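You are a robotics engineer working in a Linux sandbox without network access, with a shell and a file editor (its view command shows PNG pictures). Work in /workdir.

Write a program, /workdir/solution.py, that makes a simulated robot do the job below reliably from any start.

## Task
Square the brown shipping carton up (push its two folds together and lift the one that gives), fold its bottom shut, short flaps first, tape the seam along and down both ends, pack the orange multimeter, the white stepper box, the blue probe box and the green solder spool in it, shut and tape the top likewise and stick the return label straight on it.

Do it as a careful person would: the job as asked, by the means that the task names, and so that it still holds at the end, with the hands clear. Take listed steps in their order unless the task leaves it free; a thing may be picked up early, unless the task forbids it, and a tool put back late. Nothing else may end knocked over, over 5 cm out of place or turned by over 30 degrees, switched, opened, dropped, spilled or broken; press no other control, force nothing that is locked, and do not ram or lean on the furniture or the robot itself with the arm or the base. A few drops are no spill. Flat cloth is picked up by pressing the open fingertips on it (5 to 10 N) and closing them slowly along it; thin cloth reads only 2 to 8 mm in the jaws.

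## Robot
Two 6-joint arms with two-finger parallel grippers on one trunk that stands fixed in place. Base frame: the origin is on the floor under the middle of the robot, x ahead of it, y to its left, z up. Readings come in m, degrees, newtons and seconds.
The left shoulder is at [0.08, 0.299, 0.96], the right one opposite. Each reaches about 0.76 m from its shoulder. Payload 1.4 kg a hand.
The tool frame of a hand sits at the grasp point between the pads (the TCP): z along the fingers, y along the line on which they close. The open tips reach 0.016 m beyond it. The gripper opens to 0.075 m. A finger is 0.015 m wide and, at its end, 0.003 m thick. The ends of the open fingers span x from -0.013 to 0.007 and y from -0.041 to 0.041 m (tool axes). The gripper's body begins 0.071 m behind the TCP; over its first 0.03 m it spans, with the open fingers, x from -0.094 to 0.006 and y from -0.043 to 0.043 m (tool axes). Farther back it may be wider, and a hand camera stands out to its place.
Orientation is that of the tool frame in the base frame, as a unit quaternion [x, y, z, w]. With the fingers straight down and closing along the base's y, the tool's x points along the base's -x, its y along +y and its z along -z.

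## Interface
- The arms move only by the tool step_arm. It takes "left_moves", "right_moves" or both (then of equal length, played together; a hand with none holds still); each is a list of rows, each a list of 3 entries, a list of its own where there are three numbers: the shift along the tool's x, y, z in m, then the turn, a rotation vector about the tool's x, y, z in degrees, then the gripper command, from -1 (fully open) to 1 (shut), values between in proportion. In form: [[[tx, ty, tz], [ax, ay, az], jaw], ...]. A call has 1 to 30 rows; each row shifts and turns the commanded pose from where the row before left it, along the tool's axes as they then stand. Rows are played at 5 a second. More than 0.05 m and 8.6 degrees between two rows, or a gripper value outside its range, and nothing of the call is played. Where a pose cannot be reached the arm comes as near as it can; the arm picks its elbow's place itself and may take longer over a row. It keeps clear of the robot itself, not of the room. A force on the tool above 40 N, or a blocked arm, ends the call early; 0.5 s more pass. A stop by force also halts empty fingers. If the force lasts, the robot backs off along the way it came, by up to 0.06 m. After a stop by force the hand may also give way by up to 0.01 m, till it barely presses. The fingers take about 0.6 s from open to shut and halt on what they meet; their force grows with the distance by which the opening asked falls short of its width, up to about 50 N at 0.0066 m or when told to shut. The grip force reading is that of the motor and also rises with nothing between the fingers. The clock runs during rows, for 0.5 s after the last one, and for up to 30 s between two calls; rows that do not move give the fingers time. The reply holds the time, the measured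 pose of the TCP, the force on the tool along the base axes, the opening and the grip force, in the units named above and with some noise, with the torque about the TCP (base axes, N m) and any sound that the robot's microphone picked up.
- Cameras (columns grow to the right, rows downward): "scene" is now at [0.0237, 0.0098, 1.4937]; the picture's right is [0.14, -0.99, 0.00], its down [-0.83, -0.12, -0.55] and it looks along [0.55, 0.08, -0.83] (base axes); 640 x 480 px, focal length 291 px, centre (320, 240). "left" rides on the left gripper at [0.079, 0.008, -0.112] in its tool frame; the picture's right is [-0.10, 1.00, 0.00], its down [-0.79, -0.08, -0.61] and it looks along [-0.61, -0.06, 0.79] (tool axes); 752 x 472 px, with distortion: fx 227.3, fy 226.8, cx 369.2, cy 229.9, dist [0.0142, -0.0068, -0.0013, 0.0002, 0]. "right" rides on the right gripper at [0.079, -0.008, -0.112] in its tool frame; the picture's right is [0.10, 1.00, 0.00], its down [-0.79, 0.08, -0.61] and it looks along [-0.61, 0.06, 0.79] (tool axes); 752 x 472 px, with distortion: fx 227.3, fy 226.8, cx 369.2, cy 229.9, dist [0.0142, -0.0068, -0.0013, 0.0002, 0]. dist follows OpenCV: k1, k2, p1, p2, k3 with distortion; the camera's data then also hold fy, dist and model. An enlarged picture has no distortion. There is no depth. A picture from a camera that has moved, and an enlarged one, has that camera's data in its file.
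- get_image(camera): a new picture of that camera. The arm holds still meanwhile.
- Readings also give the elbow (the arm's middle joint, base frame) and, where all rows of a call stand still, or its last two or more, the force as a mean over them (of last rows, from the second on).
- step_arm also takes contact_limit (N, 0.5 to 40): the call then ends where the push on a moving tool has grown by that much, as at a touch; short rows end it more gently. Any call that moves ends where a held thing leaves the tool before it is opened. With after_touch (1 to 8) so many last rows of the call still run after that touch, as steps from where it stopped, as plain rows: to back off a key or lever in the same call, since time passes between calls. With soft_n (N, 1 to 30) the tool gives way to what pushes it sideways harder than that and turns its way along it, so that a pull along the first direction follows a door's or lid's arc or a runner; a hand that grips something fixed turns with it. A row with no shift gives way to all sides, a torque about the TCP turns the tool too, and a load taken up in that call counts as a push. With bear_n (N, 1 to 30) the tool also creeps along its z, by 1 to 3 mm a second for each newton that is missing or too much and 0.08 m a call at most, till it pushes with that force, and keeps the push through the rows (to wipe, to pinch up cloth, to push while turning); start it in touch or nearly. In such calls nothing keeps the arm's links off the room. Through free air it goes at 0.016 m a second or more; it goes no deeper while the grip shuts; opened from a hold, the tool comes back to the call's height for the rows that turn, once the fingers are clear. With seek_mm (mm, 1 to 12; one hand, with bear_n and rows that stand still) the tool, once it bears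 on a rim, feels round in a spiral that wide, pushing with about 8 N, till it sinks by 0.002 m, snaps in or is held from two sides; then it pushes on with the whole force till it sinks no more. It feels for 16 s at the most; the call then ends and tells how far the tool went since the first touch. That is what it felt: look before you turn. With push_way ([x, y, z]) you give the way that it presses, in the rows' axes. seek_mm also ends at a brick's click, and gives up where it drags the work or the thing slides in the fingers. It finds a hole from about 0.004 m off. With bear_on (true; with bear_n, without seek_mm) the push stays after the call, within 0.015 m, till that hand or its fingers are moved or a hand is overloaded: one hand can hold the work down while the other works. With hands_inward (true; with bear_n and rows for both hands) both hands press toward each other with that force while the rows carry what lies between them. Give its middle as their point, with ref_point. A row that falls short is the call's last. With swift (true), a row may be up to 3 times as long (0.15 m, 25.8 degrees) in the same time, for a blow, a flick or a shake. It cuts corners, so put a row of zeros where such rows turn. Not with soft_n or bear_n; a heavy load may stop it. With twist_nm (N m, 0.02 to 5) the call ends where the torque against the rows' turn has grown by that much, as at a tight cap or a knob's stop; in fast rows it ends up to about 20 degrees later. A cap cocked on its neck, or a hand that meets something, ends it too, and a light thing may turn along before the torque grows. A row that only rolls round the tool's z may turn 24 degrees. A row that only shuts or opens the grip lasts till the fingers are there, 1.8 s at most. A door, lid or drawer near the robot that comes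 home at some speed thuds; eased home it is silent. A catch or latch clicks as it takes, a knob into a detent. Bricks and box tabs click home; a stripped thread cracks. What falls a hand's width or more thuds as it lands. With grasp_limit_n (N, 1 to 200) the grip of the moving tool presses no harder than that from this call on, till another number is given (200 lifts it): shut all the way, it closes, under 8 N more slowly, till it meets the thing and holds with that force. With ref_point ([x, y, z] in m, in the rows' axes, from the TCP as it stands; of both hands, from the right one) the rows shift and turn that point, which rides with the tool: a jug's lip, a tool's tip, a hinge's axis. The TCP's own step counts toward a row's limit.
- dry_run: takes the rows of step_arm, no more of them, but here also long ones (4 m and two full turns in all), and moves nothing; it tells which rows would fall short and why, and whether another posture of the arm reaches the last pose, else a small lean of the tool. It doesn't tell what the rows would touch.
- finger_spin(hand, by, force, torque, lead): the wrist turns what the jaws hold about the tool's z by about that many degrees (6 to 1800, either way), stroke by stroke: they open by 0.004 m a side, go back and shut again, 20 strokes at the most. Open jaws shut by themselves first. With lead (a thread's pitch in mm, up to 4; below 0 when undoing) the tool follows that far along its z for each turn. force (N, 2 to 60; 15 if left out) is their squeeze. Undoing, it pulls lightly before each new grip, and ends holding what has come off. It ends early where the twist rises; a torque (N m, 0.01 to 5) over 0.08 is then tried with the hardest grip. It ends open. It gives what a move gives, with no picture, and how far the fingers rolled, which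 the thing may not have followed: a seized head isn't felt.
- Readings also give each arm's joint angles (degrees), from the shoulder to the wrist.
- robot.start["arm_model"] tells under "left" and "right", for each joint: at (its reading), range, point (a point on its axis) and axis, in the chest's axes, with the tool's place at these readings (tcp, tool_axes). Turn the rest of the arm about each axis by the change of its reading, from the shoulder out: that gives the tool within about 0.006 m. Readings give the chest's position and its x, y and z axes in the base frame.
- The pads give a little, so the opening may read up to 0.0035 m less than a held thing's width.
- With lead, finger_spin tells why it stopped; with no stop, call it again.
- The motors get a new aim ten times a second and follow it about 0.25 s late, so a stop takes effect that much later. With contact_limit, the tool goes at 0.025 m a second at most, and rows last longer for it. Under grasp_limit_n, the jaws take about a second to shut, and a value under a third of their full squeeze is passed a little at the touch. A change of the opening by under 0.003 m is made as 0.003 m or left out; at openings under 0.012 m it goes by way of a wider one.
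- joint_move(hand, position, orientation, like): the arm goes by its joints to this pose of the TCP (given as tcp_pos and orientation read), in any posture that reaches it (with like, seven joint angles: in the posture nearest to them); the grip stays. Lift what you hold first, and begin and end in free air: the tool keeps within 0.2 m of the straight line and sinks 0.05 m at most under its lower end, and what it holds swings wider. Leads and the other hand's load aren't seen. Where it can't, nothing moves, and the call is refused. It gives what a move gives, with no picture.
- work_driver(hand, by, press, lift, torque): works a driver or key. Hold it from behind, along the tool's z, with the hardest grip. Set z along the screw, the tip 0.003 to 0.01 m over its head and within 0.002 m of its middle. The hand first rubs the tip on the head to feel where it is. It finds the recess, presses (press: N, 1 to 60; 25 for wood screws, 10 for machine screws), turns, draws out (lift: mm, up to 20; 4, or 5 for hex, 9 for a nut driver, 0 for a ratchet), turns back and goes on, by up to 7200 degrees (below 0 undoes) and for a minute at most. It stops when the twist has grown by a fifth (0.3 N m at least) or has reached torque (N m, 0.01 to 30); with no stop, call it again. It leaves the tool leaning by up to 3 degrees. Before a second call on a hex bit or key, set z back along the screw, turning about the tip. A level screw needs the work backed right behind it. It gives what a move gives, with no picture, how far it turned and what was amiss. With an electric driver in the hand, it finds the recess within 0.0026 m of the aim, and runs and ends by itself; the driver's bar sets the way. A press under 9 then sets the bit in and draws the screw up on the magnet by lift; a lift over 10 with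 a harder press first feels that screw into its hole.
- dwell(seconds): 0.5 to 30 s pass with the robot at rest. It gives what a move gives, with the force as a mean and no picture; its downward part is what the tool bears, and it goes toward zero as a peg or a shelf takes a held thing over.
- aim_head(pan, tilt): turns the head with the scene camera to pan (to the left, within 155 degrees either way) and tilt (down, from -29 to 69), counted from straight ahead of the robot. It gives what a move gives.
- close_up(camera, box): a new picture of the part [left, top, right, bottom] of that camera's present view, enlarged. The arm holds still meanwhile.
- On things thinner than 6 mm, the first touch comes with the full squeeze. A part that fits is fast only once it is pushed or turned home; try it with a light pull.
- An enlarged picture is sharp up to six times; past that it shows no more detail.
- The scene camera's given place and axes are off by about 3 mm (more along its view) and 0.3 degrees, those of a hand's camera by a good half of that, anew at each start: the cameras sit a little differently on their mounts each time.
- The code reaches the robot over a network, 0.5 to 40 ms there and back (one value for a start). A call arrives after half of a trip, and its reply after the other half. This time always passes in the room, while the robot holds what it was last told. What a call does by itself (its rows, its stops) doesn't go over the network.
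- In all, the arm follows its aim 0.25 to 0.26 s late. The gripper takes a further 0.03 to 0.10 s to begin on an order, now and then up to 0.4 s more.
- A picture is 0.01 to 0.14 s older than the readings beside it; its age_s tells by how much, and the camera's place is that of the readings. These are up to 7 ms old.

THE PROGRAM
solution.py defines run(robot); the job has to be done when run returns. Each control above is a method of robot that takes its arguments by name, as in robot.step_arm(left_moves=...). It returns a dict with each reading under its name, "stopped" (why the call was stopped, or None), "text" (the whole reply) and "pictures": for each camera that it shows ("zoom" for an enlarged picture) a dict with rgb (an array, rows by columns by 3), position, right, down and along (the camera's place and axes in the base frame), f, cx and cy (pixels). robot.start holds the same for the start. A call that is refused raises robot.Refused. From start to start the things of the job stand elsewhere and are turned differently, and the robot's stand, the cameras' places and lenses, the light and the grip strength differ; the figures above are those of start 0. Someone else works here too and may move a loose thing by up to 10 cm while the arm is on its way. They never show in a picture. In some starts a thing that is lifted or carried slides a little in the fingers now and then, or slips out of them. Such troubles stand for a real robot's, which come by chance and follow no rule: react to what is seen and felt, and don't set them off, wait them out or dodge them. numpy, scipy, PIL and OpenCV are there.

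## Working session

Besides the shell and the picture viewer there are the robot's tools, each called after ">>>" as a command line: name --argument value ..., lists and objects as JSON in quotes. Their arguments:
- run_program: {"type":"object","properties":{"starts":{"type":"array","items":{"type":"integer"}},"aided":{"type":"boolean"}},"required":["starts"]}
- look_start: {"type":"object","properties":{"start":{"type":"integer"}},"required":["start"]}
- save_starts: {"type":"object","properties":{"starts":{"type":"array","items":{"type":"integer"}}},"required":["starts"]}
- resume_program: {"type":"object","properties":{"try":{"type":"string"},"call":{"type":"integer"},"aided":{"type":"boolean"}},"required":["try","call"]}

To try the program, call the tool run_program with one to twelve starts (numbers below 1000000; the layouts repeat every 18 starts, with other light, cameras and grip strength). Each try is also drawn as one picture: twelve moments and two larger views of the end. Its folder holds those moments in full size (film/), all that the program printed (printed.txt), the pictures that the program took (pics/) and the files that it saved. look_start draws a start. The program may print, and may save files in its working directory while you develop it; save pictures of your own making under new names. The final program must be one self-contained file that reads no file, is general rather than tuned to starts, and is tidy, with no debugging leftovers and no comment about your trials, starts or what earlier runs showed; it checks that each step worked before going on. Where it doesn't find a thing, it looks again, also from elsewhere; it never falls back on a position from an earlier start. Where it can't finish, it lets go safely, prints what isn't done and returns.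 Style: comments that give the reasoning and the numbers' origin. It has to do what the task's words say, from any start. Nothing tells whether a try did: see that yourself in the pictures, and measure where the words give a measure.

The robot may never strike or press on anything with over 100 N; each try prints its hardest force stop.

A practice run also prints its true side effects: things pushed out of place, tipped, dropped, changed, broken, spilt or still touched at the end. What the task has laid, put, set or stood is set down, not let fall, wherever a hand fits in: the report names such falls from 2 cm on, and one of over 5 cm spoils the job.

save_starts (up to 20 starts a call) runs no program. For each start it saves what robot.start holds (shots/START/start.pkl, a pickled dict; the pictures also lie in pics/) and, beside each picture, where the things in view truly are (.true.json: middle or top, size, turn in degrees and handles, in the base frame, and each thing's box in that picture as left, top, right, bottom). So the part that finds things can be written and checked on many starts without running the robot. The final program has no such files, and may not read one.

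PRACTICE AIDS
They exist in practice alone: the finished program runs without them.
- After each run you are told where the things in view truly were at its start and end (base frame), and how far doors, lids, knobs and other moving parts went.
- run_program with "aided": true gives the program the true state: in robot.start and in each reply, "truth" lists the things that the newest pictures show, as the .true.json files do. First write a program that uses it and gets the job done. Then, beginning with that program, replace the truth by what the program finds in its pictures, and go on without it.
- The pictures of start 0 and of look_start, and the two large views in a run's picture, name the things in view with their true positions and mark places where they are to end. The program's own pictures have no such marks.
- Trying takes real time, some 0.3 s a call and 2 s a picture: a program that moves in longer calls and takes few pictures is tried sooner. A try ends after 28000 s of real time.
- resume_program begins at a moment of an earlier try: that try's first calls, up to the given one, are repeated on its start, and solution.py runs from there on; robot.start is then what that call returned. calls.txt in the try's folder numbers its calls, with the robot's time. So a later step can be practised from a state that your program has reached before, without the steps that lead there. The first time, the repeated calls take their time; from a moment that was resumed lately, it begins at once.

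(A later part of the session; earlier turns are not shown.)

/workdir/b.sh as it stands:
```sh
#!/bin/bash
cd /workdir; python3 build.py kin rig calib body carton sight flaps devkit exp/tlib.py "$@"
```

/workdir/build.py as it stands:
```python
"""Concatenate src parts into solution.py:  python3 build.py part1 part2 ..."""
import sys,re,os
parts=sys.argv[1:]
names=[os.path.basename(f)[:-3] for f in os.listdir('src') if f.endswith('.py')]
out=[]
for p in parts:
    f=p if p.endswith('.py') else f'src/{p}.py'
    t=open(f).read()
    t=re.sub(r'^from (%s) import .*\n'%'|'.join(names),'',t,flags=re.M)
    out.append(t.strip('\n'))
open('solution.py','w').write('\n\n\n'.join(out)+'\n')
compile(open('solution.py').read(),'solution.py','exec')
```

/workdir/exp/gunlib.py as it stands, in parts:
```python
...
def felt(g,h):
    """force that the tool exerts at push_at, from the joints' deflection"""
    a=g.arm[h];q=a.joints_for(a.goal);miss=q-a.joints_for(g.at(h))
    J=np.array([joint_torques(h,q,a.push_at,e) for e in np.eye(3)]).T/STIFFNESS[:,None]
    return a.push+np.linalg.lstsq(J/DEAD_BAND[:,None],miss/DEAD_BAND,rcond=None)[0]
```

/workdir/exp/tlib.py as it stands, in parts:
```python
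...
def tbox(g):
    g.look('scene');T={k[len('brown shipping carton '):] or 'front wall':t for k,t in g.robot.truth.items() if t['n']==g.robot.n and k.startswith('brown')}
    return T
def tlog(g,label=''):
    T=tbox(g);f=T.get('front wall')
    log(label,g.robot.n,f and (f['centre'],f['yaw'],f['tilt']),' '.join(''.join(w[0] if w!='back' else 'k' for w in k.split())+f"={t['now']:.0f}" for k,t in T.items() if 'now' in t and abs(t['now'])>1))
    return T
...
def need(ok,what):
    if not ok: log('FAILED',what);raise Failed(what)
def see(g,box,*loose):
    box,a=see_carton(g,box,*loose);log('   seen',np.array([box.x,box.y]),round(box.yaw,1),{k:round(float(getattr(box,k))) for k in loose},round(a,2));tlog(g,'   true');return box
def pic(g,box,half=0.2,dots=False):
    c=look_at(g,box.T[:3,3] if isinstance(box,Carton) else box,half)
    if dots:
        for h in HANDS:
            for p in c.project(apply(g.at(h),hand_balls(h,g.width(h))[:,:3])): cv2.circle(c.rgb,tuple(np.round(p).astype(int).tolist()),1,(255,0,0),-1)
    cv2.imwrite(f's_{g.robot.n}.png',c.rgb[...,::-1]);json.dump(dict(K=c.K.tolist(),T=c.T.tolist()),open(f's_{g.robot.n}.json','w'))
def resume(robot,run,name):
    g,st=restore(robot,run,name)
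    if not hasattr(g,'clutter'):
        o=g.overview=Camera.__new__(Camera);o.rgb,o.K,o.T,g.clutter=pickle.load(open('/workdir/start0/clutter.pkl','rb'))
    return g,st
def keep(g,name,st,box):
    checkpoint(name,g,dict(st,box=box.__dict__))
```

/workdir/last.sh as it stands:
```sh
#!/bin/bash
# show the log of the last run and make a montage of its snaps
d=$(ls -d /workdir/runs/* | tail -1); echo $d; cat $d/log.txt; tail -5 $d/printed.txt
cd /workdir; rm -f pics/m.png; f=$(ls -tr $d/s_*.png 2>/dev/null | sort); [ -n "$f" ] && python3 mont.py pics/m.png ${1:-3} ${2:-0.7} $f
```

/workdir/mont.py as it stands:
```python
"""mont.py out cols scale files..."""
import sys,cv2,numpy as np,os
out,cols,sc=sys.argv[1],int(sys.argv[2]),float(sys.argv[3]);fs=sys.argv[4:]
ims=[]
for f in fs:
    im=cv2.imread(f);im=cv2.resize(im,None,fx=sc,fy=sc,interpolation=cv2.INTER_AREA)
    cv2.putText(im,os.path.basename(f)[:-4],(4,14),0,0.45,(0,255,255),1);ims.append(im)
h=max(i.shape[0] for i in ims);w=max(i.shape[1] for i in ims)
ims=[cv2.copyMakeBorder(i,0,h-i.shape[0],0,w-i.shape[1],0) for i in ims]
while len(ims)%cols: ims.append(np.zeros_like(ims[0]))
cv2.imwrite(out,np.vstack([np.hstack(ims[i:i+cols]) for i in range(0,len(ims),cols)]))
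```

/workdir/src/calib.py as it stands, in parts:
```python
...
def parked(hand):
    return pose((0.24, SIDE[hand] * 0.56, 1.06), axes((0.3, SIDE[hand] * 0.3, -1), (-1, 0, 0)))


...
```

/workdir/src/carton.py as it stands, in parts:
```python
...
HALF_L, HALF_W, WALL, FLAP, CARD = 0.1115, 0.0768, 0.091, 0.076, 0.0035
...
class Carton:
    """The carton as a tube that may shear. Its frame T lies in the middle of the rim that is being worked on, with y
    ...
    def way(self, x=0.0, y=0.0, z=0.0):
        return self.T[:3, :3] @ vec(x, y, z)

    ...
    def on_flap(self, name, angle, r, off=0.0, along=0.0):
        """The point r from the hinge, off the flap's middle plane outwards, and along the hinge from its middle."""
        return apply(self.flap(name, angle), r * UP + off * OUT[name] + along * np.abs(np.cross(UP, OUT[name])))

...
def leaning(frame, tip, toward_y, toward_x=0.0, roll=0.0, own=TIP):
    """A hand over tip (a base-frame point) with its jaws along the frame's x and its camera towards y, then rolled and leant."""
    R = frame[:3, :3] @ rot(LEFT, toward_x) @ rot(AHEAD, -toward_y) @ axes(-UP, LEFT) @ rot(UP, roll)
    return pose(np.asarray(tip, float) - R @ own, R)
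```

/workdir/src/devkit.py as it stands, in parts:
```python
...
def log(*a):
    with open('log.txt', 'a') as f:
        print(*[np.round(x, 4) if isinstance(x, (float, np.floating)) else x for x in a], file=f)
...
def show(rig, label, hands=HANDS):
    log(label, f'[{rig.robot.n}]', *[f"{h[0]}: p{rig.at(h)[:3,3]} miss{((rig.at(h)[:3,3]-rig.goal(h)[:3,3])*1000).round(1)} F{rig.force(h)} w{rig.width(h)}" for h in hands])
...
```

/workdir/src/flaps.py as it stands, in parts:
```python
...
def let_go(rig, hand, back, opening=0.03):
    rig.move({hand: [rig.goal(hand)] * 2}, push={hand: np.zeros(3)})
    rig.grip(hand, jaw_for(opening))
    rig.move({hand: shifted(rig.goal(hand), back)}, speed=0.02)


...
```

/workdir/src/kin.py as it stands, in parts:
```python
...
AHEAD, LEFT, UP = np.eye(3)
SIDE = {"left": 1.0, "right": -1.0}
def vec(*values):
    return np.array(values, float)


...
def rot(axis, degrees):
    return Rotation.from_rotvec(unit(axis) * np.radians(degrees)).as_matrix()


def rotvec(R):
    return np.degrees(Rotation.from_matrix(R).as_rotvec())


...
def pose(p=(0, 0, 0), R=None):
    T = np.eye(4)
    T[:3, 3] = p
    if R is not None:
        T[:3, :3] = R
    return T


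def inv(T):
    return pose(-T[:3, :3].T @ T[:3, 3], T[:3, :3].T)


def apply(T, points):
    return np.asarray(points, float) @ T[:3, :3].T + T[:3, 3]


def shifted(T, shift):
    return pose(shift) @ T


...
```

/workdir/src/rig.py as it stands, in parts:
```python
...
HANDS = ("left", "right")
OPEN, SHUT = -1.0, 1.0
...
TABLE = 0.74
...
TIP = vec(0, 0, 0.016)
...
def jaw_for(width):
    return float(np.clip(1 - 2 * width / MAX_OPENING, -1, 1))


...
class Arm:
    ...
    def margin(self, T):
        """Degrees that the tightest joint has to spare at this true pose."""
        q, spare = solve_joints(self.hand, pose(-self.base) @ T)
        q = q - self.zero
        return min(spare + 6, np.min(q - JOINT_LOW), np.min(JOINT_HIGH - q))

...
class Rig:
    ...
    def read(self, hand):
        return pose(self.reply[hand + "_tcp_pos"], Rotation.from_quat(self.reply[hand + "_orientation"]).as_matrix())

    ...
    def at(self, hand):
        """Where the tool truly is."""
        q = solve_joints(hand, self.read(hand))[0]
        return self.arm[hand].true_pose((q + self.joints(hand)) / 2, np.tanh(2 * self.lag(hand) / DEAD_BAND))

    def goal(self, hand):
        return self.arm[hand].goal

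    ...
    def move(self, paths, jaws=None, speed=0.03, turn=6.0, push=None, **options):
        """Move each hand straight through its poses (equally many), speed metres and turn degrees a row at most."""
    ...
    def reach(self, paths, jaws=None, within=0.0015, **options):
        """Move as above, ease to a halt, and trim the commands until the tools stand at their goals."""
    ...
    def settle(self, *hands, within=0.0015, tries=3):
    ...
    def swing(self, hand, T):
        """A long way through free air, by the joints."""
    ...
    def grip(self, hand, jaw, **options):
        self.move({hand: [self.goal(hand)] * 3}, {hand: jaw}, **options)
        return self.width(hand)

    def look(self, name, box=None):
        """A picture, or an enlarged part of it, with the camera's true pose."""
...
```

```bash
cd /workdir && cat > exp/tn.py <<'EOF'
Z=vec(0,0,0)
def middle(box): return box.T@pose(-WALL/2*UP)
def tumbled(x,y,yaw,pitch,depth,lift=0.0):
    a=np.radians(pitch)
    return pose((x,y,TABLE+depth*abs(np.cos(a))+(HALF_W+CARD/2)*abs(np.sin(a))+lift),rot(UP,yaw)@rot(LEFT,pitch))
def lay_down(g,box,to,F=6):
    def own(h,out):
        s=SIDE[h];lean,tx,edge={'left':(54,-70,-0.007),'right':(20,-80,0.004)}[h]
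        return leaning(np.eye(4),vec(0,s*(HALF_L+CARD/2+out),0),s*lean,tx,0,vec(edge,0,0.016))
    both=lambda C,out:{h:C@own(h,out) for h in HANDS}
    sq=lambda C,F:{h:-SIDE[h]*F*C[:3,1] for h in HANDS}
    C0=middle(box)
    for h in HANDS:
        g.arm[h].push_at=TIP;g.swing(h,shifted(C0@own(h,0.035),0.1*UP))
    g.move(both(C0,0.03),{h:jaw_for(0.04) for h in HANDS});g.reach(both(C0,0.012));pic(g,box,0.25,True)
    g.move(both(C0,0),speed=0.004);g.move({h:[T]*4 for h,T in both(C0,0).items()},push=sq(C0,F));show(g,'clasped');tlog(g)
    path=[]
    for s in np.linspace(0,1,13):
        x,y,yaw=(1-s)*vec(box.x,box.y,box.yaw)+s*vec(to.x,to.y,to.yaw)
        depth=np.interp(s,(0,0.5,1),(WALL/2+FLAP,WALL/2+FLAP,WALL/2+FLAP))
        path.append(tumbled(x,y,yaw,90*s,depth,0.012+0.01*np.sin(np.pi*s)))
    path.append(shifted(path[-1],-0.013*UP))
    log('margin',[[round(g.arm[h].margin(C@own(h,0))) for C in path] for h in HANDS])
    for part in (path[:4],path[4:8],path[8:]):
        g.move({h:[C@own(h,0) for C in part] for h in HANDS},speed=0.008,turn=4,push={h:[sq(C,F)[h] for C in part] for h in HANDS});show(g,'mid');tlog(g);pic(g,C0[:3,3],0.25)
    C=path[-1]
    g.move({h:[C@own(h,0)]*4 for h in HANDS},push=sq(C,0))
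    g.move(both(C,0.025),speed=0.008);tlog(g,'free')
    g.move({h:shifted(T,0.12*UP) for h,T in both(C,0.04).items()})
    for h in HANDS: g.swing(h,parked(h))
    return to
def raise_up(g,box,to,e0=20):
    h='right';depth=WALL/2+(CARD/2 if box.under else FLAP)
    own=lambda e:inv(middle(box))@leaning(box.T,box.on_flap('far',0,0.048,0,-0.035),-50,e,180)
    C0=middle(box);edge=apply(C0,(-HALF_W-CARD/2,0,-depth));axis=box.way(y=1)
    tipped=lambda a:pose(edge,rot(axis,a))@pose(-edge)@C0
    T=C0@own(e0);back=box.way(0.015,-0.02,0.05)
    g.arm[h].push_at=TIP;g.swing(h,shifted(T,back+0.06*UP));g.move({h:shifted(T,back)},{h:jaw_for(0.05)});g.reach({h:T},speed=0.015);pic(g,box,0.15,True)
    g.grip(h,jaw_for(0.02));g.move({h:[tipped(a)@own(e0-a) for a in (e0/2,e0)]},speed=0.008);tlog(g,'tipped')
    g.grip(h,SHUT);need(g.grip(h,SHUT)>0.0015,'raise pinch');tlog(g,'shut')
    p=tipped(e0)[:3,3];path=[]
    for s in np.linspace(0,1,9)[1:]:
        x,y,yaw=vec(*p[:2],box.yaw)+min(1,1.3*s)*(vec(to.x,to.y,to.yaw)-vec(*p[:2],box.yaw))
        path.append(tumbled(x,y,yaw,(e0-90)*(1-s),depth,0.025*max(np.sin(np.pi*s),0)**0.6)@own(0))
    log('margins',round(g.arm[h].margin(T)),[round(g.arm[h].margin(T)) for T in path])
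    for part in (path[:3],path[3:6],path[6:]):
        g.move({h:part},speed=0.01,turn=4);show(g,'p',[h]);tlog(g)
    g.settle(h);pic(g,to,0.2)
    return to
EOF
cat > exp/e33.py <<'EOF'
def trial(robot):
    g,st=resume(robot,'060_start0','taped');box=Carton(**st['box'])
    box=see(g,replace(box,far=90,near=90))
    box=lay_down(g,box,Carton(0.48,-0.04,0,lying=True,under=90));box=see(g,box);keep(g,'lying',st,box)
    box=raise_up(g,box,Carton(0.43,0.0,0,under=90));let_go(g,'right',0.07*UP);g.swing('right',parked('right'))
    box=see(g,box);pic(g,box,0.2);keep(g,'upright',st,box)
EOF
./b.sh exp/tn.py exp/e33.py
```

```text
(no output)
```

>>> resume_program --try "060_start0" --call 374 --aided true

```text
start 0: the program ran to its end; ended at 460 s after 42 calls; force stops 0; side effects: none; picture: runs/061_start0/film.png
truly, at the start (base frame, m): brown shipping carton middle [0.487, 0.125, 0.742], turned -90.0 degrees; orange multimeter middle [0.372, 0.333, 0.755], turned 164.0 degrees; brown shipping carton inside top [0.447, 0.125, 0.818], turned -90.0 degrees; white stepper box middle [0.362, 0.445, 0.759], turned -40.0 degrees; blue probe box middle [0.495, 0.316, 0.752], turned -167.0 degrees; green solder spool middle [0.492, -0.36, 0.754], turned -75.0 degrees; return label middle [0.597, 0.36, 0.815], turned -90.0 degrees; brown shipping carton back bottom flap middle [0.403, -0.025, 0.751], turned to 0.0 degrees (shut 90.0, open 0.0); brown shipping carton left bottom flap middle [0.407, 0.16, 0.748], turned to 0.0 degrees (shut 90.0, open 0.0); brown shipping carton front bottom flap middle [0.403, 0.125, 0.742], turned to 0.0 degrees (shut 90.0, open 0.0); brown shipping carton back wall middle [0.487, -0.025, 0.751], turned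 to 178.0 degrees (shut 90.0, open 0.0); brown shipping carton left wall middle [0.487, 0.16, 0.748], turned to 2.0 degrees (shut 90.0, open 0.0); brown shipping carton left top flap middle [0.567, 0.16, 0.748], turned to 0.0 degrees (shut 90.0, open 0.0); brown shipping carton back top flap middle [0.571, -0.025, 0.751], turned to 0.0 degrees (shut 90.0, open 0.0); white sleeve middle [0.399, 0.586, 0.762], turned 90.0 degrees; label feeder middle [0.623, 0.36, 0.777], turned -90.0 degrees
truly, at the end (base frame, m): brown shipping carton middle [0.475, -0.054, 0.861], turned -79.0 degrees; orange multimeter middle [0.372, 0.333, 0.755], turned 164.0 degrees; brown shipping carton inside top [0.55, -0.039, 0.901], turned -79.0 degrees; white stepper box middle [0.362, 0.445, 0.759], turned -40.0 degrees; blue probe box middle [0.495, 0.316, 0.752], turned -167.0 degrees; return label middle [0.597, 0.36, 0.815], turned -90.0 degrees; brown shipping carton front bottom flap middle [0.513, -0.046, 0.907], turned to 90.2 degrees (shut 90.0, open 0.0); brown shipping carton right bottom flap middle [0.567, -0.114, 0.903], turned to 89.9 degrees (shut 90.0, open 0.0); brown shipping carton back bottom flap middle [0.59, -0.038, 0.907], turned to 90.1 degrees (shut 90.0, open 0.0); brown shipping carton right wall middle [0.572, -0.152, 0.861], turned to 87.4 degrees (shut 90.0, open 0.0); brown shipping carton left bottom flap middle [0.535, 0.03, 0.903], turned to 89.9 degrees (shut 90.0, open 0.0); brown shipping carton back wall middle [0.627, -0.031, 0.861], turned to 92.6 degrees (shut 90.0, open 0.0); brown shipping carton front top flap middle [0.474, -0.054, 0.778], turned to -0.9 degrees (shut 90.0, open 0.0); brown shipping carton left wall middle [0.53, 0.068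, 0.861], turned to 87.4 degrees (shut 90.0, open 0.0); brown shipping carton right top flap middle [0.572, -0.152, 0.782], turned to -0.0 degrees (shut 90.0, open 0.0); brown shipping carton back top flap middle [0.627, -0.031, 0.778], turned to 0.6 degrees (shut 90.0, open 0.0)
truly, parts that move: brown shipping carton back bottom flap turns from 90 (shut) to 0 (open) degrees: 0 at the start, 0 to 90.3 on the way, 90.1 at the end; brown shipping carton left bottom flap turns from 90 (shut) to 0 (open) degrees: 0 at the start, 0 to 90 on the way, 89.9 at the end; brown shipping carton front bottom flap turns from 90 (shut) to 0 (open) degrees: 0 at the start, 0 to 90.3 on the way, 90.2 at the end; brown shipping carton back wall turns from 90 (shut) to 0 (open) degrees: 178 at the start, 92.6 to 178 on the way, 92.6 at the end; brown shipping carton left wall turns from 90 (shut) to 0 (open) degrees: 2 at the start, 2 to 87.4 on the way, 87.4 at the end; brown shipping carton left top flap turns from 90 (shut) to 0 (open) degrees: 0 at the start, 0 to 0 on the way, 0 at the end; brown shipping carton back top flap turns from 90 (shut) to 0 (open) degrees: 0 at the start, 0 to 0.6 on the way, 0.6 at the end; brown shipping carton front top flap turns from 90 (shut) to 0 (open) degrees: 1.8 at the start, -0.9 to 2 on the way, -0.9 at the end
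```

```bash
cd /workdir && ./last.sh 4 0.5
```

```text
/workdir/runs/061_start0
   seen [ 0.4477 -0.0316] 55.3 {} 0.91
   true 376 ([0.395, -0.095, 0.861], -36.0, 90) 
  NOTE call 379 left hand out of reach, approached as far as the arm can: row 4 (row 4: the arm would meet the robot's body; short by 0.003 m and 0.0 degrees)
clasped [386] l: p[0.343  0.0391 0.8686] miss[ 4.5 -0.5  5.8] F[-5.8 10.2  4.6] w0.0398 r: p[ 0.5426 -0.1136  0.8628] miss[ 1.8 -1.3 -1.1] F[13.7 -3.7 -5.8] w0.0398
 387 ([0.405, -0.096, 0.861], -33.0, 90) lw=87 lbf=90 fbf=90 kbf=90 kw=93 rbf=90 ftf=1 rw=87
margin [[19, 29, 27, 25, 25, 27, 31, 36, 44, 46, 39, 34, 32, 32], [15, 22, 29, 36, 43, 49, 50, 46, 41, 36, 31, 26, 22, 22]]
mid [388] l: p[0.3705 0.0626 0.9113] miss[3.1 0.5 7.4] F[-1.4 -1.4 -2.9] w0.04 r: p[ 0.528  -0.1334  0.9106] miss[-0.3 -0.3  1.9] F[ 9.9 -4.6 -2.2] w0.0398
 389 ([0.395, -0.088, 0.861], -45.0, 90) lw=87 lbf=90 fbf=90 kbf=90 kw=93 rbf=90 ftf=1 rw=87
mid [391] l: p[0.425  0.0825 0.9154] miss[10.5 -0.5 13.9] F[-8.6  7.7  1.5] w0.0399 r: p[ 0.509  -0.1494  0.913 ] miss[0.3 2.2 2.9] F[-8.2 -6.  -1.8] w0.0398
 392 ([0.402, -0.065, 0.861], -64.0, 90) lw=87 lbf=90 fbf=90 kbf=90 kw=93 rbf=90 rw=87
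mid [394] l: p[0.4871 0.0848 0.8252] miss[ 5.9 -5.5  4.2] F[-0.3  4.6  0.1] w0.04 r: p[ 0.4858 -0.165   0.8346] miss[ 3.5 -2.5  3.6] F[ 0.  -6.4  2.4] w0.0398
 395 ([0.422, -0.043, 0.861], -89.0, 90) lw=87 lbf=90 fbf=90 kbf=90 rbf=90 rw=87
free 399 ([0.422, -0.042, 0.861], -89.0, 90) lw=87 lbf=90 fbf=90 rbf=90 rw=87
   seen [ 0.5441 -0.0388] 1.4 {} 0.79
   true 404 ([0.422, -0.042, 0.861], -89.0, 90) 
CHECKPOINT lying call 404 t 444.9
tipped 414 ([0.475, -0.054, 0.861], -79.0, 90) lw=87 lbf=90 fbf=90 kbf=90 kw=93 rbf=90 rw=87
FAILED raise pinch
Failed: raise pinch
```

View /workdir/pics/m.png

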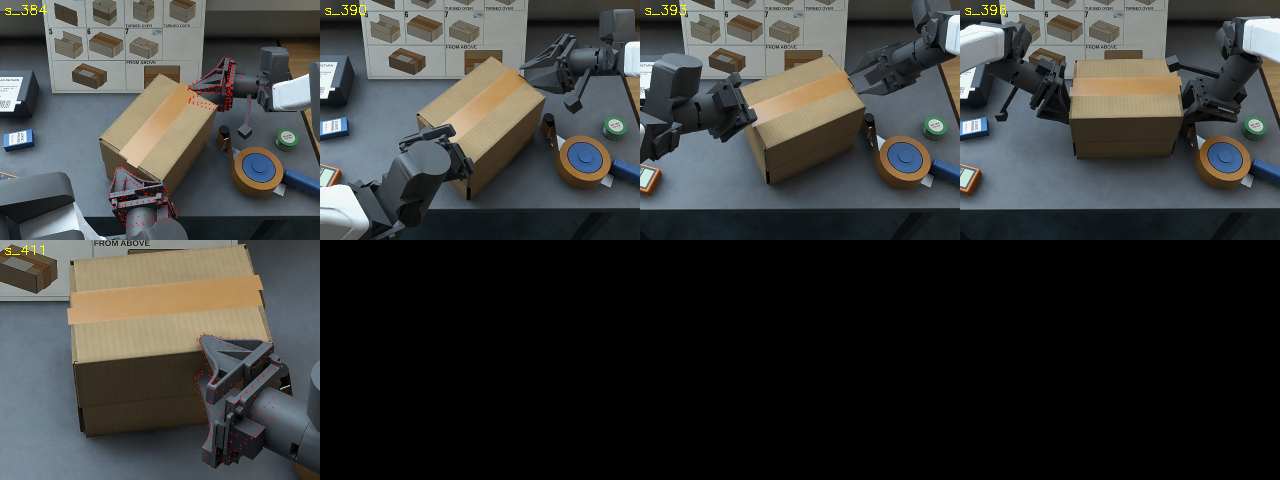

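```bash
cd /workdir && cat > exp/e34.py <<'EOF'
def trial(robot):
    g,st=resume(robot,'060_start0','taped');box=Carton(**st['box'])
    box=see(g,replace(box,far=90,near=90))
    def own(h,out,z=0):
        s=SIDE[h];lean,tx,edge={'left':(58,-70,-0.007),'right':(22,-80,0.004)}[h]
        return leaning(np.eye(4),vec(0,s*(HALF_L+CARD/2+out),z-0.01),s*lean,tx,0,vec(edge,0,0.016))
    both=lambda C,out,z=0:{h:C@own(h,out,z) for h in HANDS}
    sq=lambda C,F:{h:-SIDE[h]*F*C[:3,1] for h in HANDS}
    C0=middle(box)
    for h in HANDS:
        g.arm[h].push_at=TIP;g.swing(h,shifted(C0@own(h,0.025),0.1*UP))
    g.move(both(C0,0.025),{h:jaw_for(0.04) for h in HANDS});g.reach(both(C0,0.012))
    for F in (4,8,12):
        g.move(both(C0,0),speed=0.004);g.move({h:[T]*4 for h,T in both(C0,0).items()},push=sq(C0,F));tlog(g,f'F{F}')
        for z in (0.008,0.016,0.024):
            g.move({h:[T]*3 for h,T in both(C0,0,z).items()},speed=0.004);tlog(g,z);log('     ',*[(h,(box.T[:3,:3].T@felt(g,h)).round(1),apply(inv(C0)@g.at(h),TIP)) for h in HANDS])
        if F==8:
            for h in HANDS: cv2.imwrite(f's_{h}.png',g.look(h).rgb[...,::-1])
        g.move(both(C0,0),speed=0.004)
EOF
./b.sh exp/gunlib.py exp/tn.py exp/e34.py
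```

```text
(no output)
```

>>> resume_program --try "060_start0" --call 374 --aided true

```text
start 0: the program ran to its end; ended at 450 s after 41 calls; force stops 0; side effects: pc carton right is still touched; pc carton left is still touched; picture: runs/062_start0/film.png
truly, at the start (base frame, m): brown shipping carton middle [0.487, 0.125, 0.742], turned -90.0 degrees; orange multimeter middle [0.372, 0.333, 0.755], turned 164.0 degrees; brown shipping carton inside top [0.447, 0.125, 0.818], turned -90.0 degrees; white stepper box middle [0.362, 0.445, 0.759], turned -40.0 degrees; blue probe box middle [0.495, 0.316, 0.752], turned -167.0 degrees; green solder spool middle [0.492, -0.36, 0.754], turned -75.0 degrees; return label middle [0.597, 0.36, 0.815], turned -90.0 degrees; brown shipping carton back bottom flap middle [0.403, -0.025, 0.751], turned to 0.0 degrees (shut 90.0, open 0.0); brown shipping carton left bottom flap middle [0.407, 0.16, 0.748], turned to 0.0 degrees (shut 90.0, open 0.0); brown shipping carton front bottom flap middle [0.403, 0.125, 0.742], turned to 0.0 degrees (shut 90.0, open 0.0); brown shipping carton back wall middle [0.487, -0.025, 0.751], turned to 178.0 degrees (shut 90.0, open 0.0); brown shipping carton left wall middle [0.487, 0.16, 0.748], turned to 2.0 degrees (shut 90.0, open 0.0); brown shipping carton left top flap middle [0.567, 0.16, 0.748], turned to 0.0 degrees (shut 90.0, open 0.0); brown shipping carton back top flap middle [0.571, -0.025, 0.751], turned to 0.0 degrees (shut 90.0, open 0.0); white sleeve middle [0.399, 0.586, 0.762], turned 90.0 degrees; label feeder middle [0.623, 0.36, 0.777], turned -90.0 degrees
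truly, at the end (base frame, m): brown shipping carton middle [0.404, -0.092, 0.862], turned -33.0 degrees; orange multimeter middle [0.372, 0.333, 0.755], turned 164.0 degrees; brown shipping carton inside top [0.446, -0.028, 0.901], turned -33.0 degrees; white stepper box middle [0.362, 0.445, 0.759], turned -40.0 degrees; blue probe box middle [0.495, 0.316, 0.752], turned -167.0 degrees; green solder spool middle [0.492, -0.36, 0.754], turned -75.0 degrees; return label middle [0.597, 0.36, 0.815], turned -90.0 degrees; brown shipping carton left wall middle [0.355, 0.032, 0.862], turned to 87.4 degrees (shut 90.0, open 0.0); brown shipping carton right wall middle [0.542, -0.091, 0.861], turned to 87.4 degrees (shut 90.0, open 0.0); brown shipping carton left bottom flap middle [0.386, 0.009, 0.904], turned to 89.8 degrees (shut 90.0, open 0.0); brown shipping carton right bottom flap middle [0.511, -0.069, 0.903], turned to 89.8 degrees (shut 90.0, open 0.0); brown shipping carton right top flap middle [0.542, -0.091, 0.782], turned to -0.0 degrees (shut 90.0, open 0.0); brown shipping carton left top flap middle [0.355, 0.032, 0.782], turned to 0.0 degrees (shut 90.0, open 0.0); brown shipping carton front bottom flap middle [0.425, -0.06, 0.907], turned to 90.1 degrees (shut 90.0, open 0.0); brown shipping carton back bottom flap middle [0.472, 0.001, 0.907], turned to 90.1 degrees (shut 90.0, open 0.0); brown shipping carton back wall middle [0.493, 0.033, 0.862], turned to 92.6 degrees (shut 90.0, open 0.0)
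truly, parts that move: brown shipping carton back bottom flap turns from 90 (shut) to 0 (open) degrees: 0 at the start, 0 to 90.3 on the way, 90.1 at the end; brown shipping carton left bottom flap turns from 90 (shut) to 0 (open) degrees: 0 at the start, 0 to 90 on the way, 89.8 at the end; brown shipping carton front bottom flap turns from 90 (shut) to 0 (open) degrees: 0 at the start, 0 to 90.2 on the way, 90.1 at the end; brown shipping carton back wall turns from 90 (shut) to 0 (open) degrees: 178 at the start, 92.6 to 178 on the way, 92.6 at the end; brown shipping carton left wall turns from 90 (shut) to 0 (open) degrees: 2 at the start, 2 to 87.4 on the way, 87.4 at the end; brown shipping carton left top flap turns from 90 (shut) to 0 (open) degrees: 0 at the start, 0 to 0 on the way, 0 at the end; brown shipping carton back top flap turns from 90 (shut) to 0 (open) degrees: 0 at the start, 0 to 0 on the way, -0 at the end; brown shipping carton right bottom flap turns from 90 (shut) to 0 (open) degrees: 90 at the start, 89.8 to 90 on the way, 89.8 at the end
```

```bash
cd /workdir && ./last.sh 2 0.7
```

```text
/workdir/runs/062_start0
   seen [ 0.4478 -0.0316] 55.3 {} 0.9
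   true 376 ([0.395, -0.095, 0.861], -36.0, 90) 
  NOTE call 379 left hand out of reach, approached as far as the arm can: row 4 (row 4: the arm would meet the robot's body; short by 0.015 m and 1.0 degrees)
F4 386 ([0.404, -0.096, 0.861], -33.0, 90) lbf=90 lw=87 fbf=90 kbf=90 kw=93 rbf=90 rw=87
0.008 388 ([0.408, -0.093, 0.863], -31.0, 90) lbf=90 lw=87 fbf=90 kbf=90 kw=93 rbf=90 rw=87
      ('left', array([-1.4, -2.3,  1. ]), array([0.0061, 0.1139, 0.0041])) ('right', array([-1.2,  4.8, -1.2]), array([ 0.0025, -0.1189, -0.0042]))
0.016 390 ([0.408, -0.092, 0.866], -31.0, 89) lbf=90 lw=87 fbf=90 kbf=90 kw=93 rbf=90 rw=87
      ('left', array([-1.3, -2.3,  1.9]), array([0.0065, 0.1153, 0.0104])) ('right', array([-1.2,  4.8, -1.2]), array([ 0.0024, -0.1186,  0.0028]))
0.024 392 ([0.408, -0.092, 0.874], -31.0, 89) lbf=90 lw=87 fbf=90 kbf=90 kw=93 rbf=90 rw=87
      ('left', array([-1.3, -2.1,  1.7]), array([0.0067, 0.1154, 0.0175])) ('right', array([-1.3,  4.8, -1. ]), array([ 0.0028, -0.1188,  0.0111]))
F8 396 ([0.407, -0.094, 0.862], -32.0, 90) lbf=90 lw=87 fbf=90 kbf=90 kw=93 rbf=90 rw=87
0.008 398 ([0.406, -0.092, 0.863], -32.0, 89) lbf=90 lw=87 fbf=90 kbf=90 kw=93 rbf=90 rw=87
      ('left', array([-1.7, -5.4,  0.8]), array([0.0069, 0.1143, 0.005 ])) ('right', array([-2.5,  8.3, -0.4]), array([ 0.005 , -0.1166, -0.0032]))
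0.016 400 ([0.405, -0.09, 0.866], -32.0, 89) lbf=90 lw=87 fbf=90 kbf=90 kw=93 rbf=90 rw=87
      ('left', array([-1.8, -6.2,  2.4]), array([0.0079, 0.1159, 0.0117])) ('right', array([-2. ,  8. ,  0.2]), array([ 0.0038, -0.1151,  0.0011]))
0.024 402 ([0.406, -0.091, 0.876], -31.0, 89) lbf=90 lw=87 fbf=90 kbf=90 kw=93 rbf=90 rw=87
      ('left', array([-1.6, -5.8,  2.3]), array([0.0075, 0.1158, 0.0208])) ('right', array([-2. ,  8. ,  0.2]), array([ 0.004 , -0.1155,  0.0101]))
F12 408 ([0.404, -0.092, 0.862], -33.0, 90) lbf=90 lw=87 fbf=90 kbf=90 kw=93 rbf=90 rw=87
0.008 410 ([0.405, -0.091, 0.864], -32.0, 90) lbf=90 lw=87 fbf=90 kbf=90 kw=93 rbf=90 rw=87
      ('left', array([-2.6, -9. ,  2.4]), array([0.009 , 0.1145, 0.0083])) ('right', array([-2.5, 11.7, -0.6]), array([ 0.005 , -0.1137, -0.0054]))
0.016 412 ([0.403, -0.089, 0.867], -33.0, 89) lbf=90 lw=87 fbf=90 kbf=90 kw=93 rbf=90 rw=87
      ('left', array([-2.4, -9.4,  3.4]), array([0.0097, 0.1166, 0.0136])) ('right', array([-2.1, 11.4, -0.1]), array([ 0.0037, -0.1119,  0.0008]))
0.024 414 ([0.403, -0.089, 0.874], -33.0, 89) lbf=90 lw=87 fbf=90 kbf=90 kw=93 rbf=90 rw=87
      ('left', array([-2.4, -9.3,  3.2]), array([0.0096, 0.1165, 0.0206])) ('right', array([-2.2, 11.4, -0.2]), array([ 0.0039, -0.112 ,  0.008 ]))
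```

View /workdir/pics/m.png

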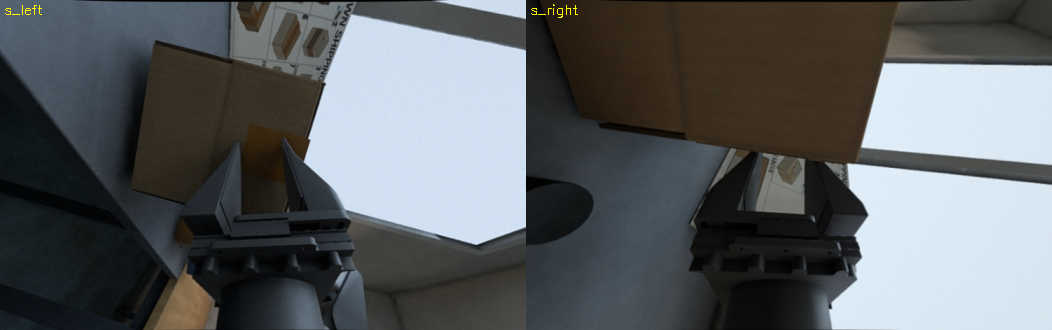

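```bash
cd /workdir && python3 - <<'EOF'
s=open('exp/tn.py').read()
s=s.replace("{'left':(54,-70,-0.007),'right':(20,-80,0.004)}","{'left':(58,-70,-0.007),'right':(22,-80,0.004)}").replace("vec(0,s*(HALF_L+CARD/2+out),0)","vec(0,s*(HALF_L+CARD/2+out),-0.01)").replace("F=6):","F=8):")
s=s.replace("g.swing(h,shifted(C0@own(h,0.035),0.1*UP))","g.swing(h,shifted(C0@own(h,0.025),0.08*UP))").replace("g.move(both(C0,0.03)","g.move(both(C0,0.025)").replace(";pic(g,box,0.25,True)","")
s=s.replace("0.012+0.01*np.sin(np.pi*s)","0.02+0.005*np.sin(np.pi*s)").replace("-0.013*UP","-0.021*UP")
s=s.replace("for part in (path[:4],path[4:8],path[8:]):","for part in (path[:1],path[1:2],path[2:3],path[3:5],path[5:8],path[8:11],path[11:]):")
s=s.replace("speed=0.008,turn=4,push={h:[sq(C,F)[h] for C in part] for h in HANDS});show(g,'mid');tlog(g);pic(g,C0[:3,3],0.25)","speed=0.005,turn=3,push={h:[sq(C,F)[h] for C in part] for h in HANDS});tlog(g);C=part[-1];log('     ',*[(h,(C[:3,:3].T@felt(g,h)).round(1),apply(inv(C)@g.at(h),TIP)) for h in HANDS]);len(part)>1 and pic(g,C0[:3,3],0.2)")
open('exp/tn.py','w').write(s)
s=open('exp/e33.py').read().replace("box=see(g,box);keep(g,'lying',st,box)","box=see(g,box);need(tbox(g)['back wall']['tilt']<10,'lying');keep(g,'lying',st,box)")
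open('exp/e33.py','w').write(s)
EOF
./b.sh exp/gunlib.py exp/tn.py exp/e33.py
```

```text
(no output)
```

>>> resume_program --try "060_start0" --call 374 --aided true

```text
start 0: the program crashed; ended at 450 s after 39 calls; force stops 0; side effects: none; picture: runs/063_start0/film.png
truly, at the start (base frame, m): brown shipping carton middle [0.487, 0.125, 0.742], turned -90.0 degrees; orange multimeter middle [0.372, 0.333, 0.755], turned 164.0 degrees; brown shipping carton inside top [0.447, 0.125, 0.818], turned -90.0 degrees; white stepper box middle [0.362, 0.445, 0.759], turned -40.0 degrees; blue probe box middle [0.495, 0.316, 0.752], turned -167.0 degrees; green solder spool middle [0.492, -0.36, 0.754], turned -75.0 degrees; return label middle [0.597, 0.36, 0.815], turned -90.0 degrees; brown shipping carton back bottom flap middle [0.403, -0.025, 0.751], turned to 0.0 degrees (shut 90.0, open 0.0); brown shipping carton left bottom flap middle [0.407, 0.16, 0.748], turned to 0.0 degrees (shut 90.0, open 0.0); brown shipping carton front bottom flap middle [0.403, 0.125, 0.742], turned to 0.0 degrees (shut 90.0, open 0.0); brown shipping carton back wall middle [0.487, -0.025, 0.751], turned to 178.0 degrees (shut 90.0, open 0.0); brown shipping carton left wall middle [0.487, 0.16, 0.748], turned to 2.0 degrees (shut 90.0, open 0.0); brown shipping carton left top flap middle [0.567, 0.16, 0.748], turned to 0.0 degrees (shut 90.0, open 0.0); brown shipping carton back top flap middle [0.571, -0.025, 0.751], turned to 0.0 degrees (shut 90.0, open 0.0); white sleeve middle [0.399, 0.586, 0.762], turned 90.0 degrees; label feeder middle [0.623, 0.36, 0.777], turned -90.0 degrees
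truly, at the end (base frame, m): brown shipping carton middle [0.436, -0.036, 0.861], turned -88.0 degrees; orange multimeter middle [0.372, 0.333, 0.755], turned 164.0 degrees; brown shipping carton inside top [0.513, -0.034, 0.901], turned -88.0 degrees; white stepper box middle [0.362, 0.445, 0.759], turned -40.0 degrees; blue probe box middle [0.495, 0.316, 0.752], turned -167.0 degrees; green solder spool middle [0.492, -0.36, 0.754], turned -75.0 degrees; return label middle [0.597, 0.36, 0.815], turned -90.0 degrees; white sleeve middle [0.399, 0.586, 0.762], turned 90.0 degrees; white sleeve middle [0.399, 0.612, 0.762], turned 90.0 degrees; white sleeve middle [0.399, 0.638, 0.762], turned 90.0 degrees; white sleeve middle [0.399, 0.664, 0.762], turned 90.0 degrees; digit tube middle [0.457, -0.565, 0.778], turned -104.0 degrees; digit tube middle [0.457, -0.519, 0.778], turned -82.0 degrees; digit tube middle [0.457, -0.611, 0.778], turned -65.0 degrees; ball castor middle [0.444, 0.625, 0.765], turned -90.0 degrees; red thumb nut middle [0.358, 0.734, 0.746], turned -90.0 degrees
truly, parts that move: brown shipping carton back bottom flap turns from 90 (shut) to 0 (open) degrees: 0 at the start, 0 to 90.3 on the way, 90.1 at the end; brown shipping carton left bottom flap turns from 90 (shut) to 0 (open) degrees: 0 at the start, 0 to 90 on the way, 89.9 at the end; brown shipping carton front bottom flap turns from 90 (shut) to 0 (open) degrees: 0 at the start, 0 to 90.2 on the way, 90.2 at the end; brown shipping carton back wall turns from 90 (shut) to 0 (open) degrees: 178 at the start, 92.6 to 178 on the way, 92.6 at the end; brown shipping carton left wall turns from 90 (shut) to 0 (open) degrees: 2 at the start, 2 to 87.4 on the way, 87.4 at the end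; brown shipping carton left top flap turns from 90 (shut) to 0 (open) degrees: 0 at the start, 0 to 0 on the way, -0 at the end; brown shipping carton back top flap turns from 90 (shut) to 0 (open) degrees: 0 at the start, 0 to 0 on the way, -0 at the end; brown shipping carton front top flap turns from 90 (shut) to 0 (open) degrees: 2 at the start, -0.3 to 2 on the way, -0.3 at the end
Traceback (most recent call last):
  File "solution.py", line 805, in run
    try: trial(robot)
         ~~~~~^^^^^^^
  File "solution.py", line 925, in trial
    box=lay_down(g,box,Carton(0.48,-0.04,0,lying=True,under=90));box=see(g,box);need(tbox(g)['back wall']['tilt']<10,'lying');keep(g,'lying',st,box)
                                                                                     ~~~~~~~^^^^^^^^^^^^^
KeyError: 'back wall'
```

```bash
cd /workdir && ./last.sh 4 0.5
```

```text
/workdir/runs/063_start0
   seen [ 0.4478 -0.0316] 55.3 {} 0.9
   true 376 ([0.395, -0.095, 0.861], -36.0, 90) 
  NOTE call 379 left hand out of reach, approached as far as the arm can: row 3 (row 3: the arm would meet the robot's body; short by 0.014 m and 1.0 degrees)
clasped [385] l: p[0.3417 0.0393 0.8593] miss[ 2.5 -1.5  6.9] F[-9.   9.8  3.3] w0.0398 r: p[ 0.5413 -0.1125  0.8503] miss[-0.1 -0.  -3.6] F[14.5 -5.3 -5. ] w0.0398
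 386 ([0.402, -0.096, 0.861], -33.0, 90) lw=87 lbf=90 fbf=90 kbf=90 kw=93 rbf=90 rw=87
margin [[22, 27, 23, 21, 21, 23, 26, 32, 39, 43, 36, 31, 28, 28], [13, 20, 27, 34, 41, 47, 52, 47, 42, 37, 32, 27, 22, 22]]
 388 ([0.403, -0.094, 0.873], -33.0, 89) lw=87 lbf=90 fbf=90 kbf=90 kw=93 rbf=90 rw=87
      ('left', array([-1. , -6.2,  1.1]), array([ 0.0059,  0.1154, -0.0079])) ('right', array([-1.1,  8.4, -1.1]), array([ 0.0013, -0.1154, -0.0154]))
 390 ([0.4, -0.091, 0.897], -37.0, 97) lw=87 lbf=90 fbf=90 kbf=90 kw=93 rbf=90 rw=87
      ('left', array([-0.9, -8.1,  2.4]), array([ 0.0049,  0.1166, -0.0055])) ('right', array([ 1.6,  7.7, -0.2]), array([-0.0009, -0.1155, -0.012 ]))
 392 ([0.393, -0.093, 0.863], -42.0, 90) lw=87 lbf=90 fbf=90 kbf=90 kw=93 rbf=90 rw=87
      ('left', array([-2. , -7.1,  2.8]), array([0.0025, 0.1153, 0.0012])) ('right', array([ 0.3,  8.1, -1. ]), array([ 0.0007, -0.1154, -0.0104]))
 394 ([0.398, -0.072, 0.867], -52.0, 90) lw=87 lbf=90 fbf=90 kbf=90 kw=93 rbf=90 rw=87
      ('left', array([-3.2, -6.7,  1.6]), array([-0.    ,  0.1172,  0.0086])) ('right', array([0.1, 7.1, 0.1]), array([ 0.001 , -0.1118, -0.0124]))
 397 ([0.409, -0.056, 0.866], -67.0, 90) lw=87 lbf=90 fbf=90 kbf=90 kw=93 rbf=90 rw=87
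      ('left', array([  7.1, -19. ,  -0.9]), array([-0.0037,  0.1173,  0.0068])) ('right', array([0.7, 7.1, 0.2]), array([ 0.001 , -0.1114, -0.0128]))
 400 ([0.428, -0.043, 0.861], -77.0, 90) lw=87 lbf=90 fbf=90 kbf=90 kw=93 rbf=90 rw=87
      ('left', array([  5.9, -14.9,  -0.4]), array([-0.0215,  0.1186,  0.0113])) ('right', array([ 5.8,  8.4, -1.5]), array([-0.0215, -0.1096,  0.0117]))
 403 ([0.436, -0.036, 0.861], -88.0, 90) lw=87 lbf=90 fbf=90 rbf=90 rw=87
      ('left', array([  7.9, -12.9,   1. ]), array([-0.0222,  0.1182, -0.0074])) ('right', array([ 1.9,  7.3, -0.1]), array([-0.0041, -0.1107, -0.0097]))
free 407 ([0.436, -0.036, 0.861], -88.0, 90) lw=87 lbf=90 fbf=90 rbf=90 rw=87
   seen [ 0.5578 -0.0306] 2.1 {} 0.8
   true 412 ([0.436, -0.036, 0.861], -88.0, 90) 
         ~~~~~^^^^^^^
  File "solution.py", line 925, in trial
    box=lay_down(g,box,Carton(0.48,-0.04,0,lying=True,under=90));box=see(g,box);need(tbox(g)['back wall']['tilt']<10,'lying');keep(g,'lying',st,box)
                                                                                     ~~~~~~~^^^^^^^^^^^^^
KeyError: 'back wall'
```

View /workdir/pics/m.png

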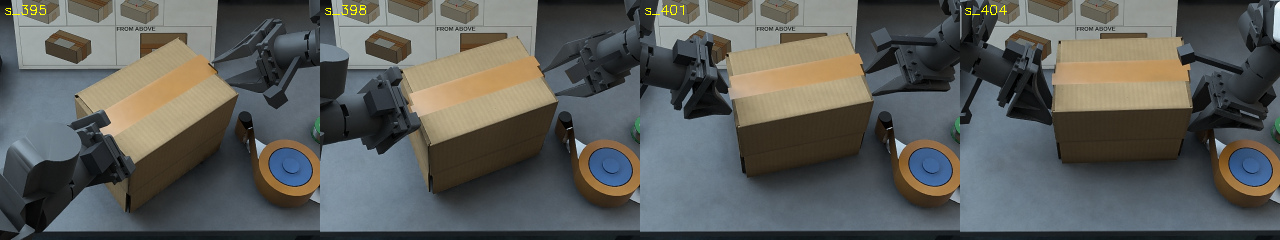

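```bash
cd /workdir && cat > exp/e34.py <<'EOF'
def trial(robot):
    g,st=resume(robot,'060_start0','taped');box=Carton(**st['box'])
    box=see(g,replace(box,far=90,near=90))
    def own(h,out,z=0):
        s=SIDE[h];lean,tx,edge={'left':(58,-70,-0.007),'right':(22,-80,0.004)}[h]
        return leaning(np.eye(4),vec(0,s*(HALF_L+CARD/2+out),z-0.01-0.004*s),s*lean,tx,0,vec(edge,0,0.016))
    both=lambda C,out,z=0:{h:C@own(h,out,z) for h in HANDS}
    sq=lambda C,F:{h:-SIDE[h]*F*C[:3,1] for h in HANDS}
    C0=middle(box);F=8
    for h in HANDS:
        g.arm[h].push_at=TIP;g.swing(h,shifted(C0@own(h,0.02),0.04*UP))
    g.move(both(C0,0.02),{h:jaw_for(0.04) for h in HANDS});g.reach(both(C0,0.012))
    g.move(both(C0,0),speed=0.004);g.move({h:[T]*4 for h,T in both(C0,0).items()},push=sq(C0,F));tlog(g,f'F{F}')
    for yaw,p,z in ((55,0,0.02),(55,0,0.035),(55,0,0.05),(55,0,0.05),(50,0,0.05),(45,0,0.05),(45,5,0.05),(45,10,0.05),(45,20,0.05),(35,20,0.05)):
        C=pose(C0[:3,3]+z*UP,rot(UP,yaw)@rot(LEFT,p))
        g.move({h:[T] for h,T in both(C,0).items()},speed=0.004,turn=2,push=sq(C,F));T=tbox(g)
        log(yaw,p,z,[(k[0],t['centre'][2],t['tilt'] if 'tilt' in t else '') for k,t in T.items() if k.endswith('wall')],*[(h[0],(C[:3,:3].T@felt(g,h)).round(1).tolist(),(1000*apply(inv(C)@g.at(h),TIP)).round().tolist(),rotvec(C[:3,:3].T@g.at(h)[:3,:3]@g.goal(h)[:3,:3].T@C[:3,:3]).round().tolist()) for h in HANDS])
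    g.move(both(C0,0),speed=0.004)
EOF
./b.sh exp/gunlib.py exp/tn.py exp/e34.py
```

```text
(no output)
```

>>> resume_program --try "060_start0" --call 374 --aided true

```text
start 0: the program ran to its end; ended at 445 s after 33 calls; force stops 0; side effects: pc carton right is still touched; pc carton front bottom is still touched; pc carton left is still touched; picture: runs/064_start0/film.png
truly, at the start (base frame, m): brown shipping carton middle [0.487, 0.125, 0.742], turned -90.0 degrees; orange multimeter middle [0.372, 0.333, 0.755], turned 164.0 degrees; brown shipping carton inside top [0.447, 0.125, 0.818], turned -90.0 degrees; white stepper box middle [0.362, 0.445, 0.759], turned -40.0 degrees; blue probe box middle [0.495, 0.316, 0.752], turned -167.0 degrees; green solder spool middle [0.492, -0.36, 0.754], turned -75.0 degrees; return label middle [0.597, 0.36, 0.815], turned -90.0 degrees; brown shipping carton back bottom flap middle [0.403, -0.025, 0.751], turned to 0.0 degrees (shut 90.0, open 0.0); brown shipping carton left bottom flap middle [0.407, 0.16, 0.748], turned to 0.0 degrees (shut 90.0, open 0.0); brown shipping carton front bottom flap middle [0.403, 0.125, 0.742], turned to 0.0 degrees (shut 90.0, open 0.0); brown shipping carton back wall middle [0.487, -0.025, 0.751], turned to 178.0 degrees (shut 90.0, open 0.0); brown shipping carton left wall middle [0.487, 0.16, 0.748], turned to 2.0 degrees (shut 90.0, open 0.0); brown shipping carton left top flap middle [0.567, 0.16, 0.748], turned to 0.0 degrees (shut 90.0, open 0.0); brown shipping carton back top flap middle [0.571, -0.025, 0.751], turned to 0.0 degrees (shut 90.0, open 0.0); white sleeve middle [0.399, 0.586, 0.762], turned 90.0 degrees; label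 feeder middle [0.623, 0.36, 0.777], turned -90.0 degrees
truly, at the end (base frame, m): brown shipping carton middle [0.365, -0.184, 0.861], turned -28.0 degrees; orange multimeter middle [0.372, 0.333, 0.755], turned 164.0 degrees; brown shipping carton inside top [0.4, -0.116, 0.901], turned -28.0 degrees; white stepper box middle [0.362, 0.445, 0.759], turned -40.0 degrees; blue probe box middle [0.495, 0.316, 0.752], turned -167.0 degrees; green solder spool middle [0.492, -0.36, 0.754], turned -75.0 degrees; return label middle [0.597, 0.36, 0.815], turned -90.0 degrees; brown shipping carton right wall middle [0.502, -0.17, 0.861], turned to 87.4 degrees (shut 90.0, open 0.0); brown shipping carton right bottom flap middle [0.469, -0.151, 0.903], turned to 89.9 degrees (shut 90.0, open 0.0); brown shipping carton left wall middle [0.304, -0.066, 0.861], turned to 87.4 degrees (shut 90.0, open 0.0); brown shipping carton left bottom flap middle [0.337, -0.085, 0.903], turned to 89.9 degrees (shut 90.0, open 0.0); brown shipping carton back wall middle [0.442, -0.051, 0.861], turned to 92.6 degrees (shut 90.0, open 0.0); brown shipping carton back bottom flap middle [0.424, -0.085, 0.907], turned to 90.1 degrees (shut 90.0, open 0.0); brown shipping carton left top flap middle [0.304, -0.066, 0.781], turned to 0.0 degrees (shut 90.0, open 0.0); brown shipping carton right top flap middle [0.502, -0.169, 0.781], turned to 1.1 degrees (shut 90.0, open 0.0); brown shipping carton back top flap middle [0.442, -0.052, 0.778], turned to 1.0 degrees (shut 90.0, open 0.0)
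truly, parts that move: brown shipping carton back bottom flap turns from 90 (shut) to 0 (open) degrees: 0 at the start, 0 to 90.3 on the way, 90.1 at the end; brown shipping carton left bottom flap turns from 90 (shut) to 0 (open) degrees: 0 at the start, 0 to 90 on the way, 89.9 at the end; brown shipping carton front bottom flap turns from 90 (shut) to 0 (open) degrees: 0 at the start, 0 to 90.2 on the way, 90.2 at the end; brown shipping carton back wall turns from 90 (shut) to 0 (open) degrees: 178 at the start, 92.6 to 178 on the way, 92.6 at the end; brown shipping carton left wall turns from 90 (shut) to 0 (open) degrees: 2 at the start, 2 to 87.4 on the way, 87.4 at the end; brown shipping carton left top flap turns from 90 (shut) to 0 (open) degrees: 0 at the start, 0 to 0 on the way, 0 at the end; brown shipping carton back top flap turns from 90 (shut) to 0 (open) degrees: 0 at the start, -1.4 to 1 on the way, 1 at the end; brown shipping carton right bottom flap turns from 90 (shut) to 0 (open) degrees: 90 at the start, 89.9 to 90 on the way, 89.9 at the end
```

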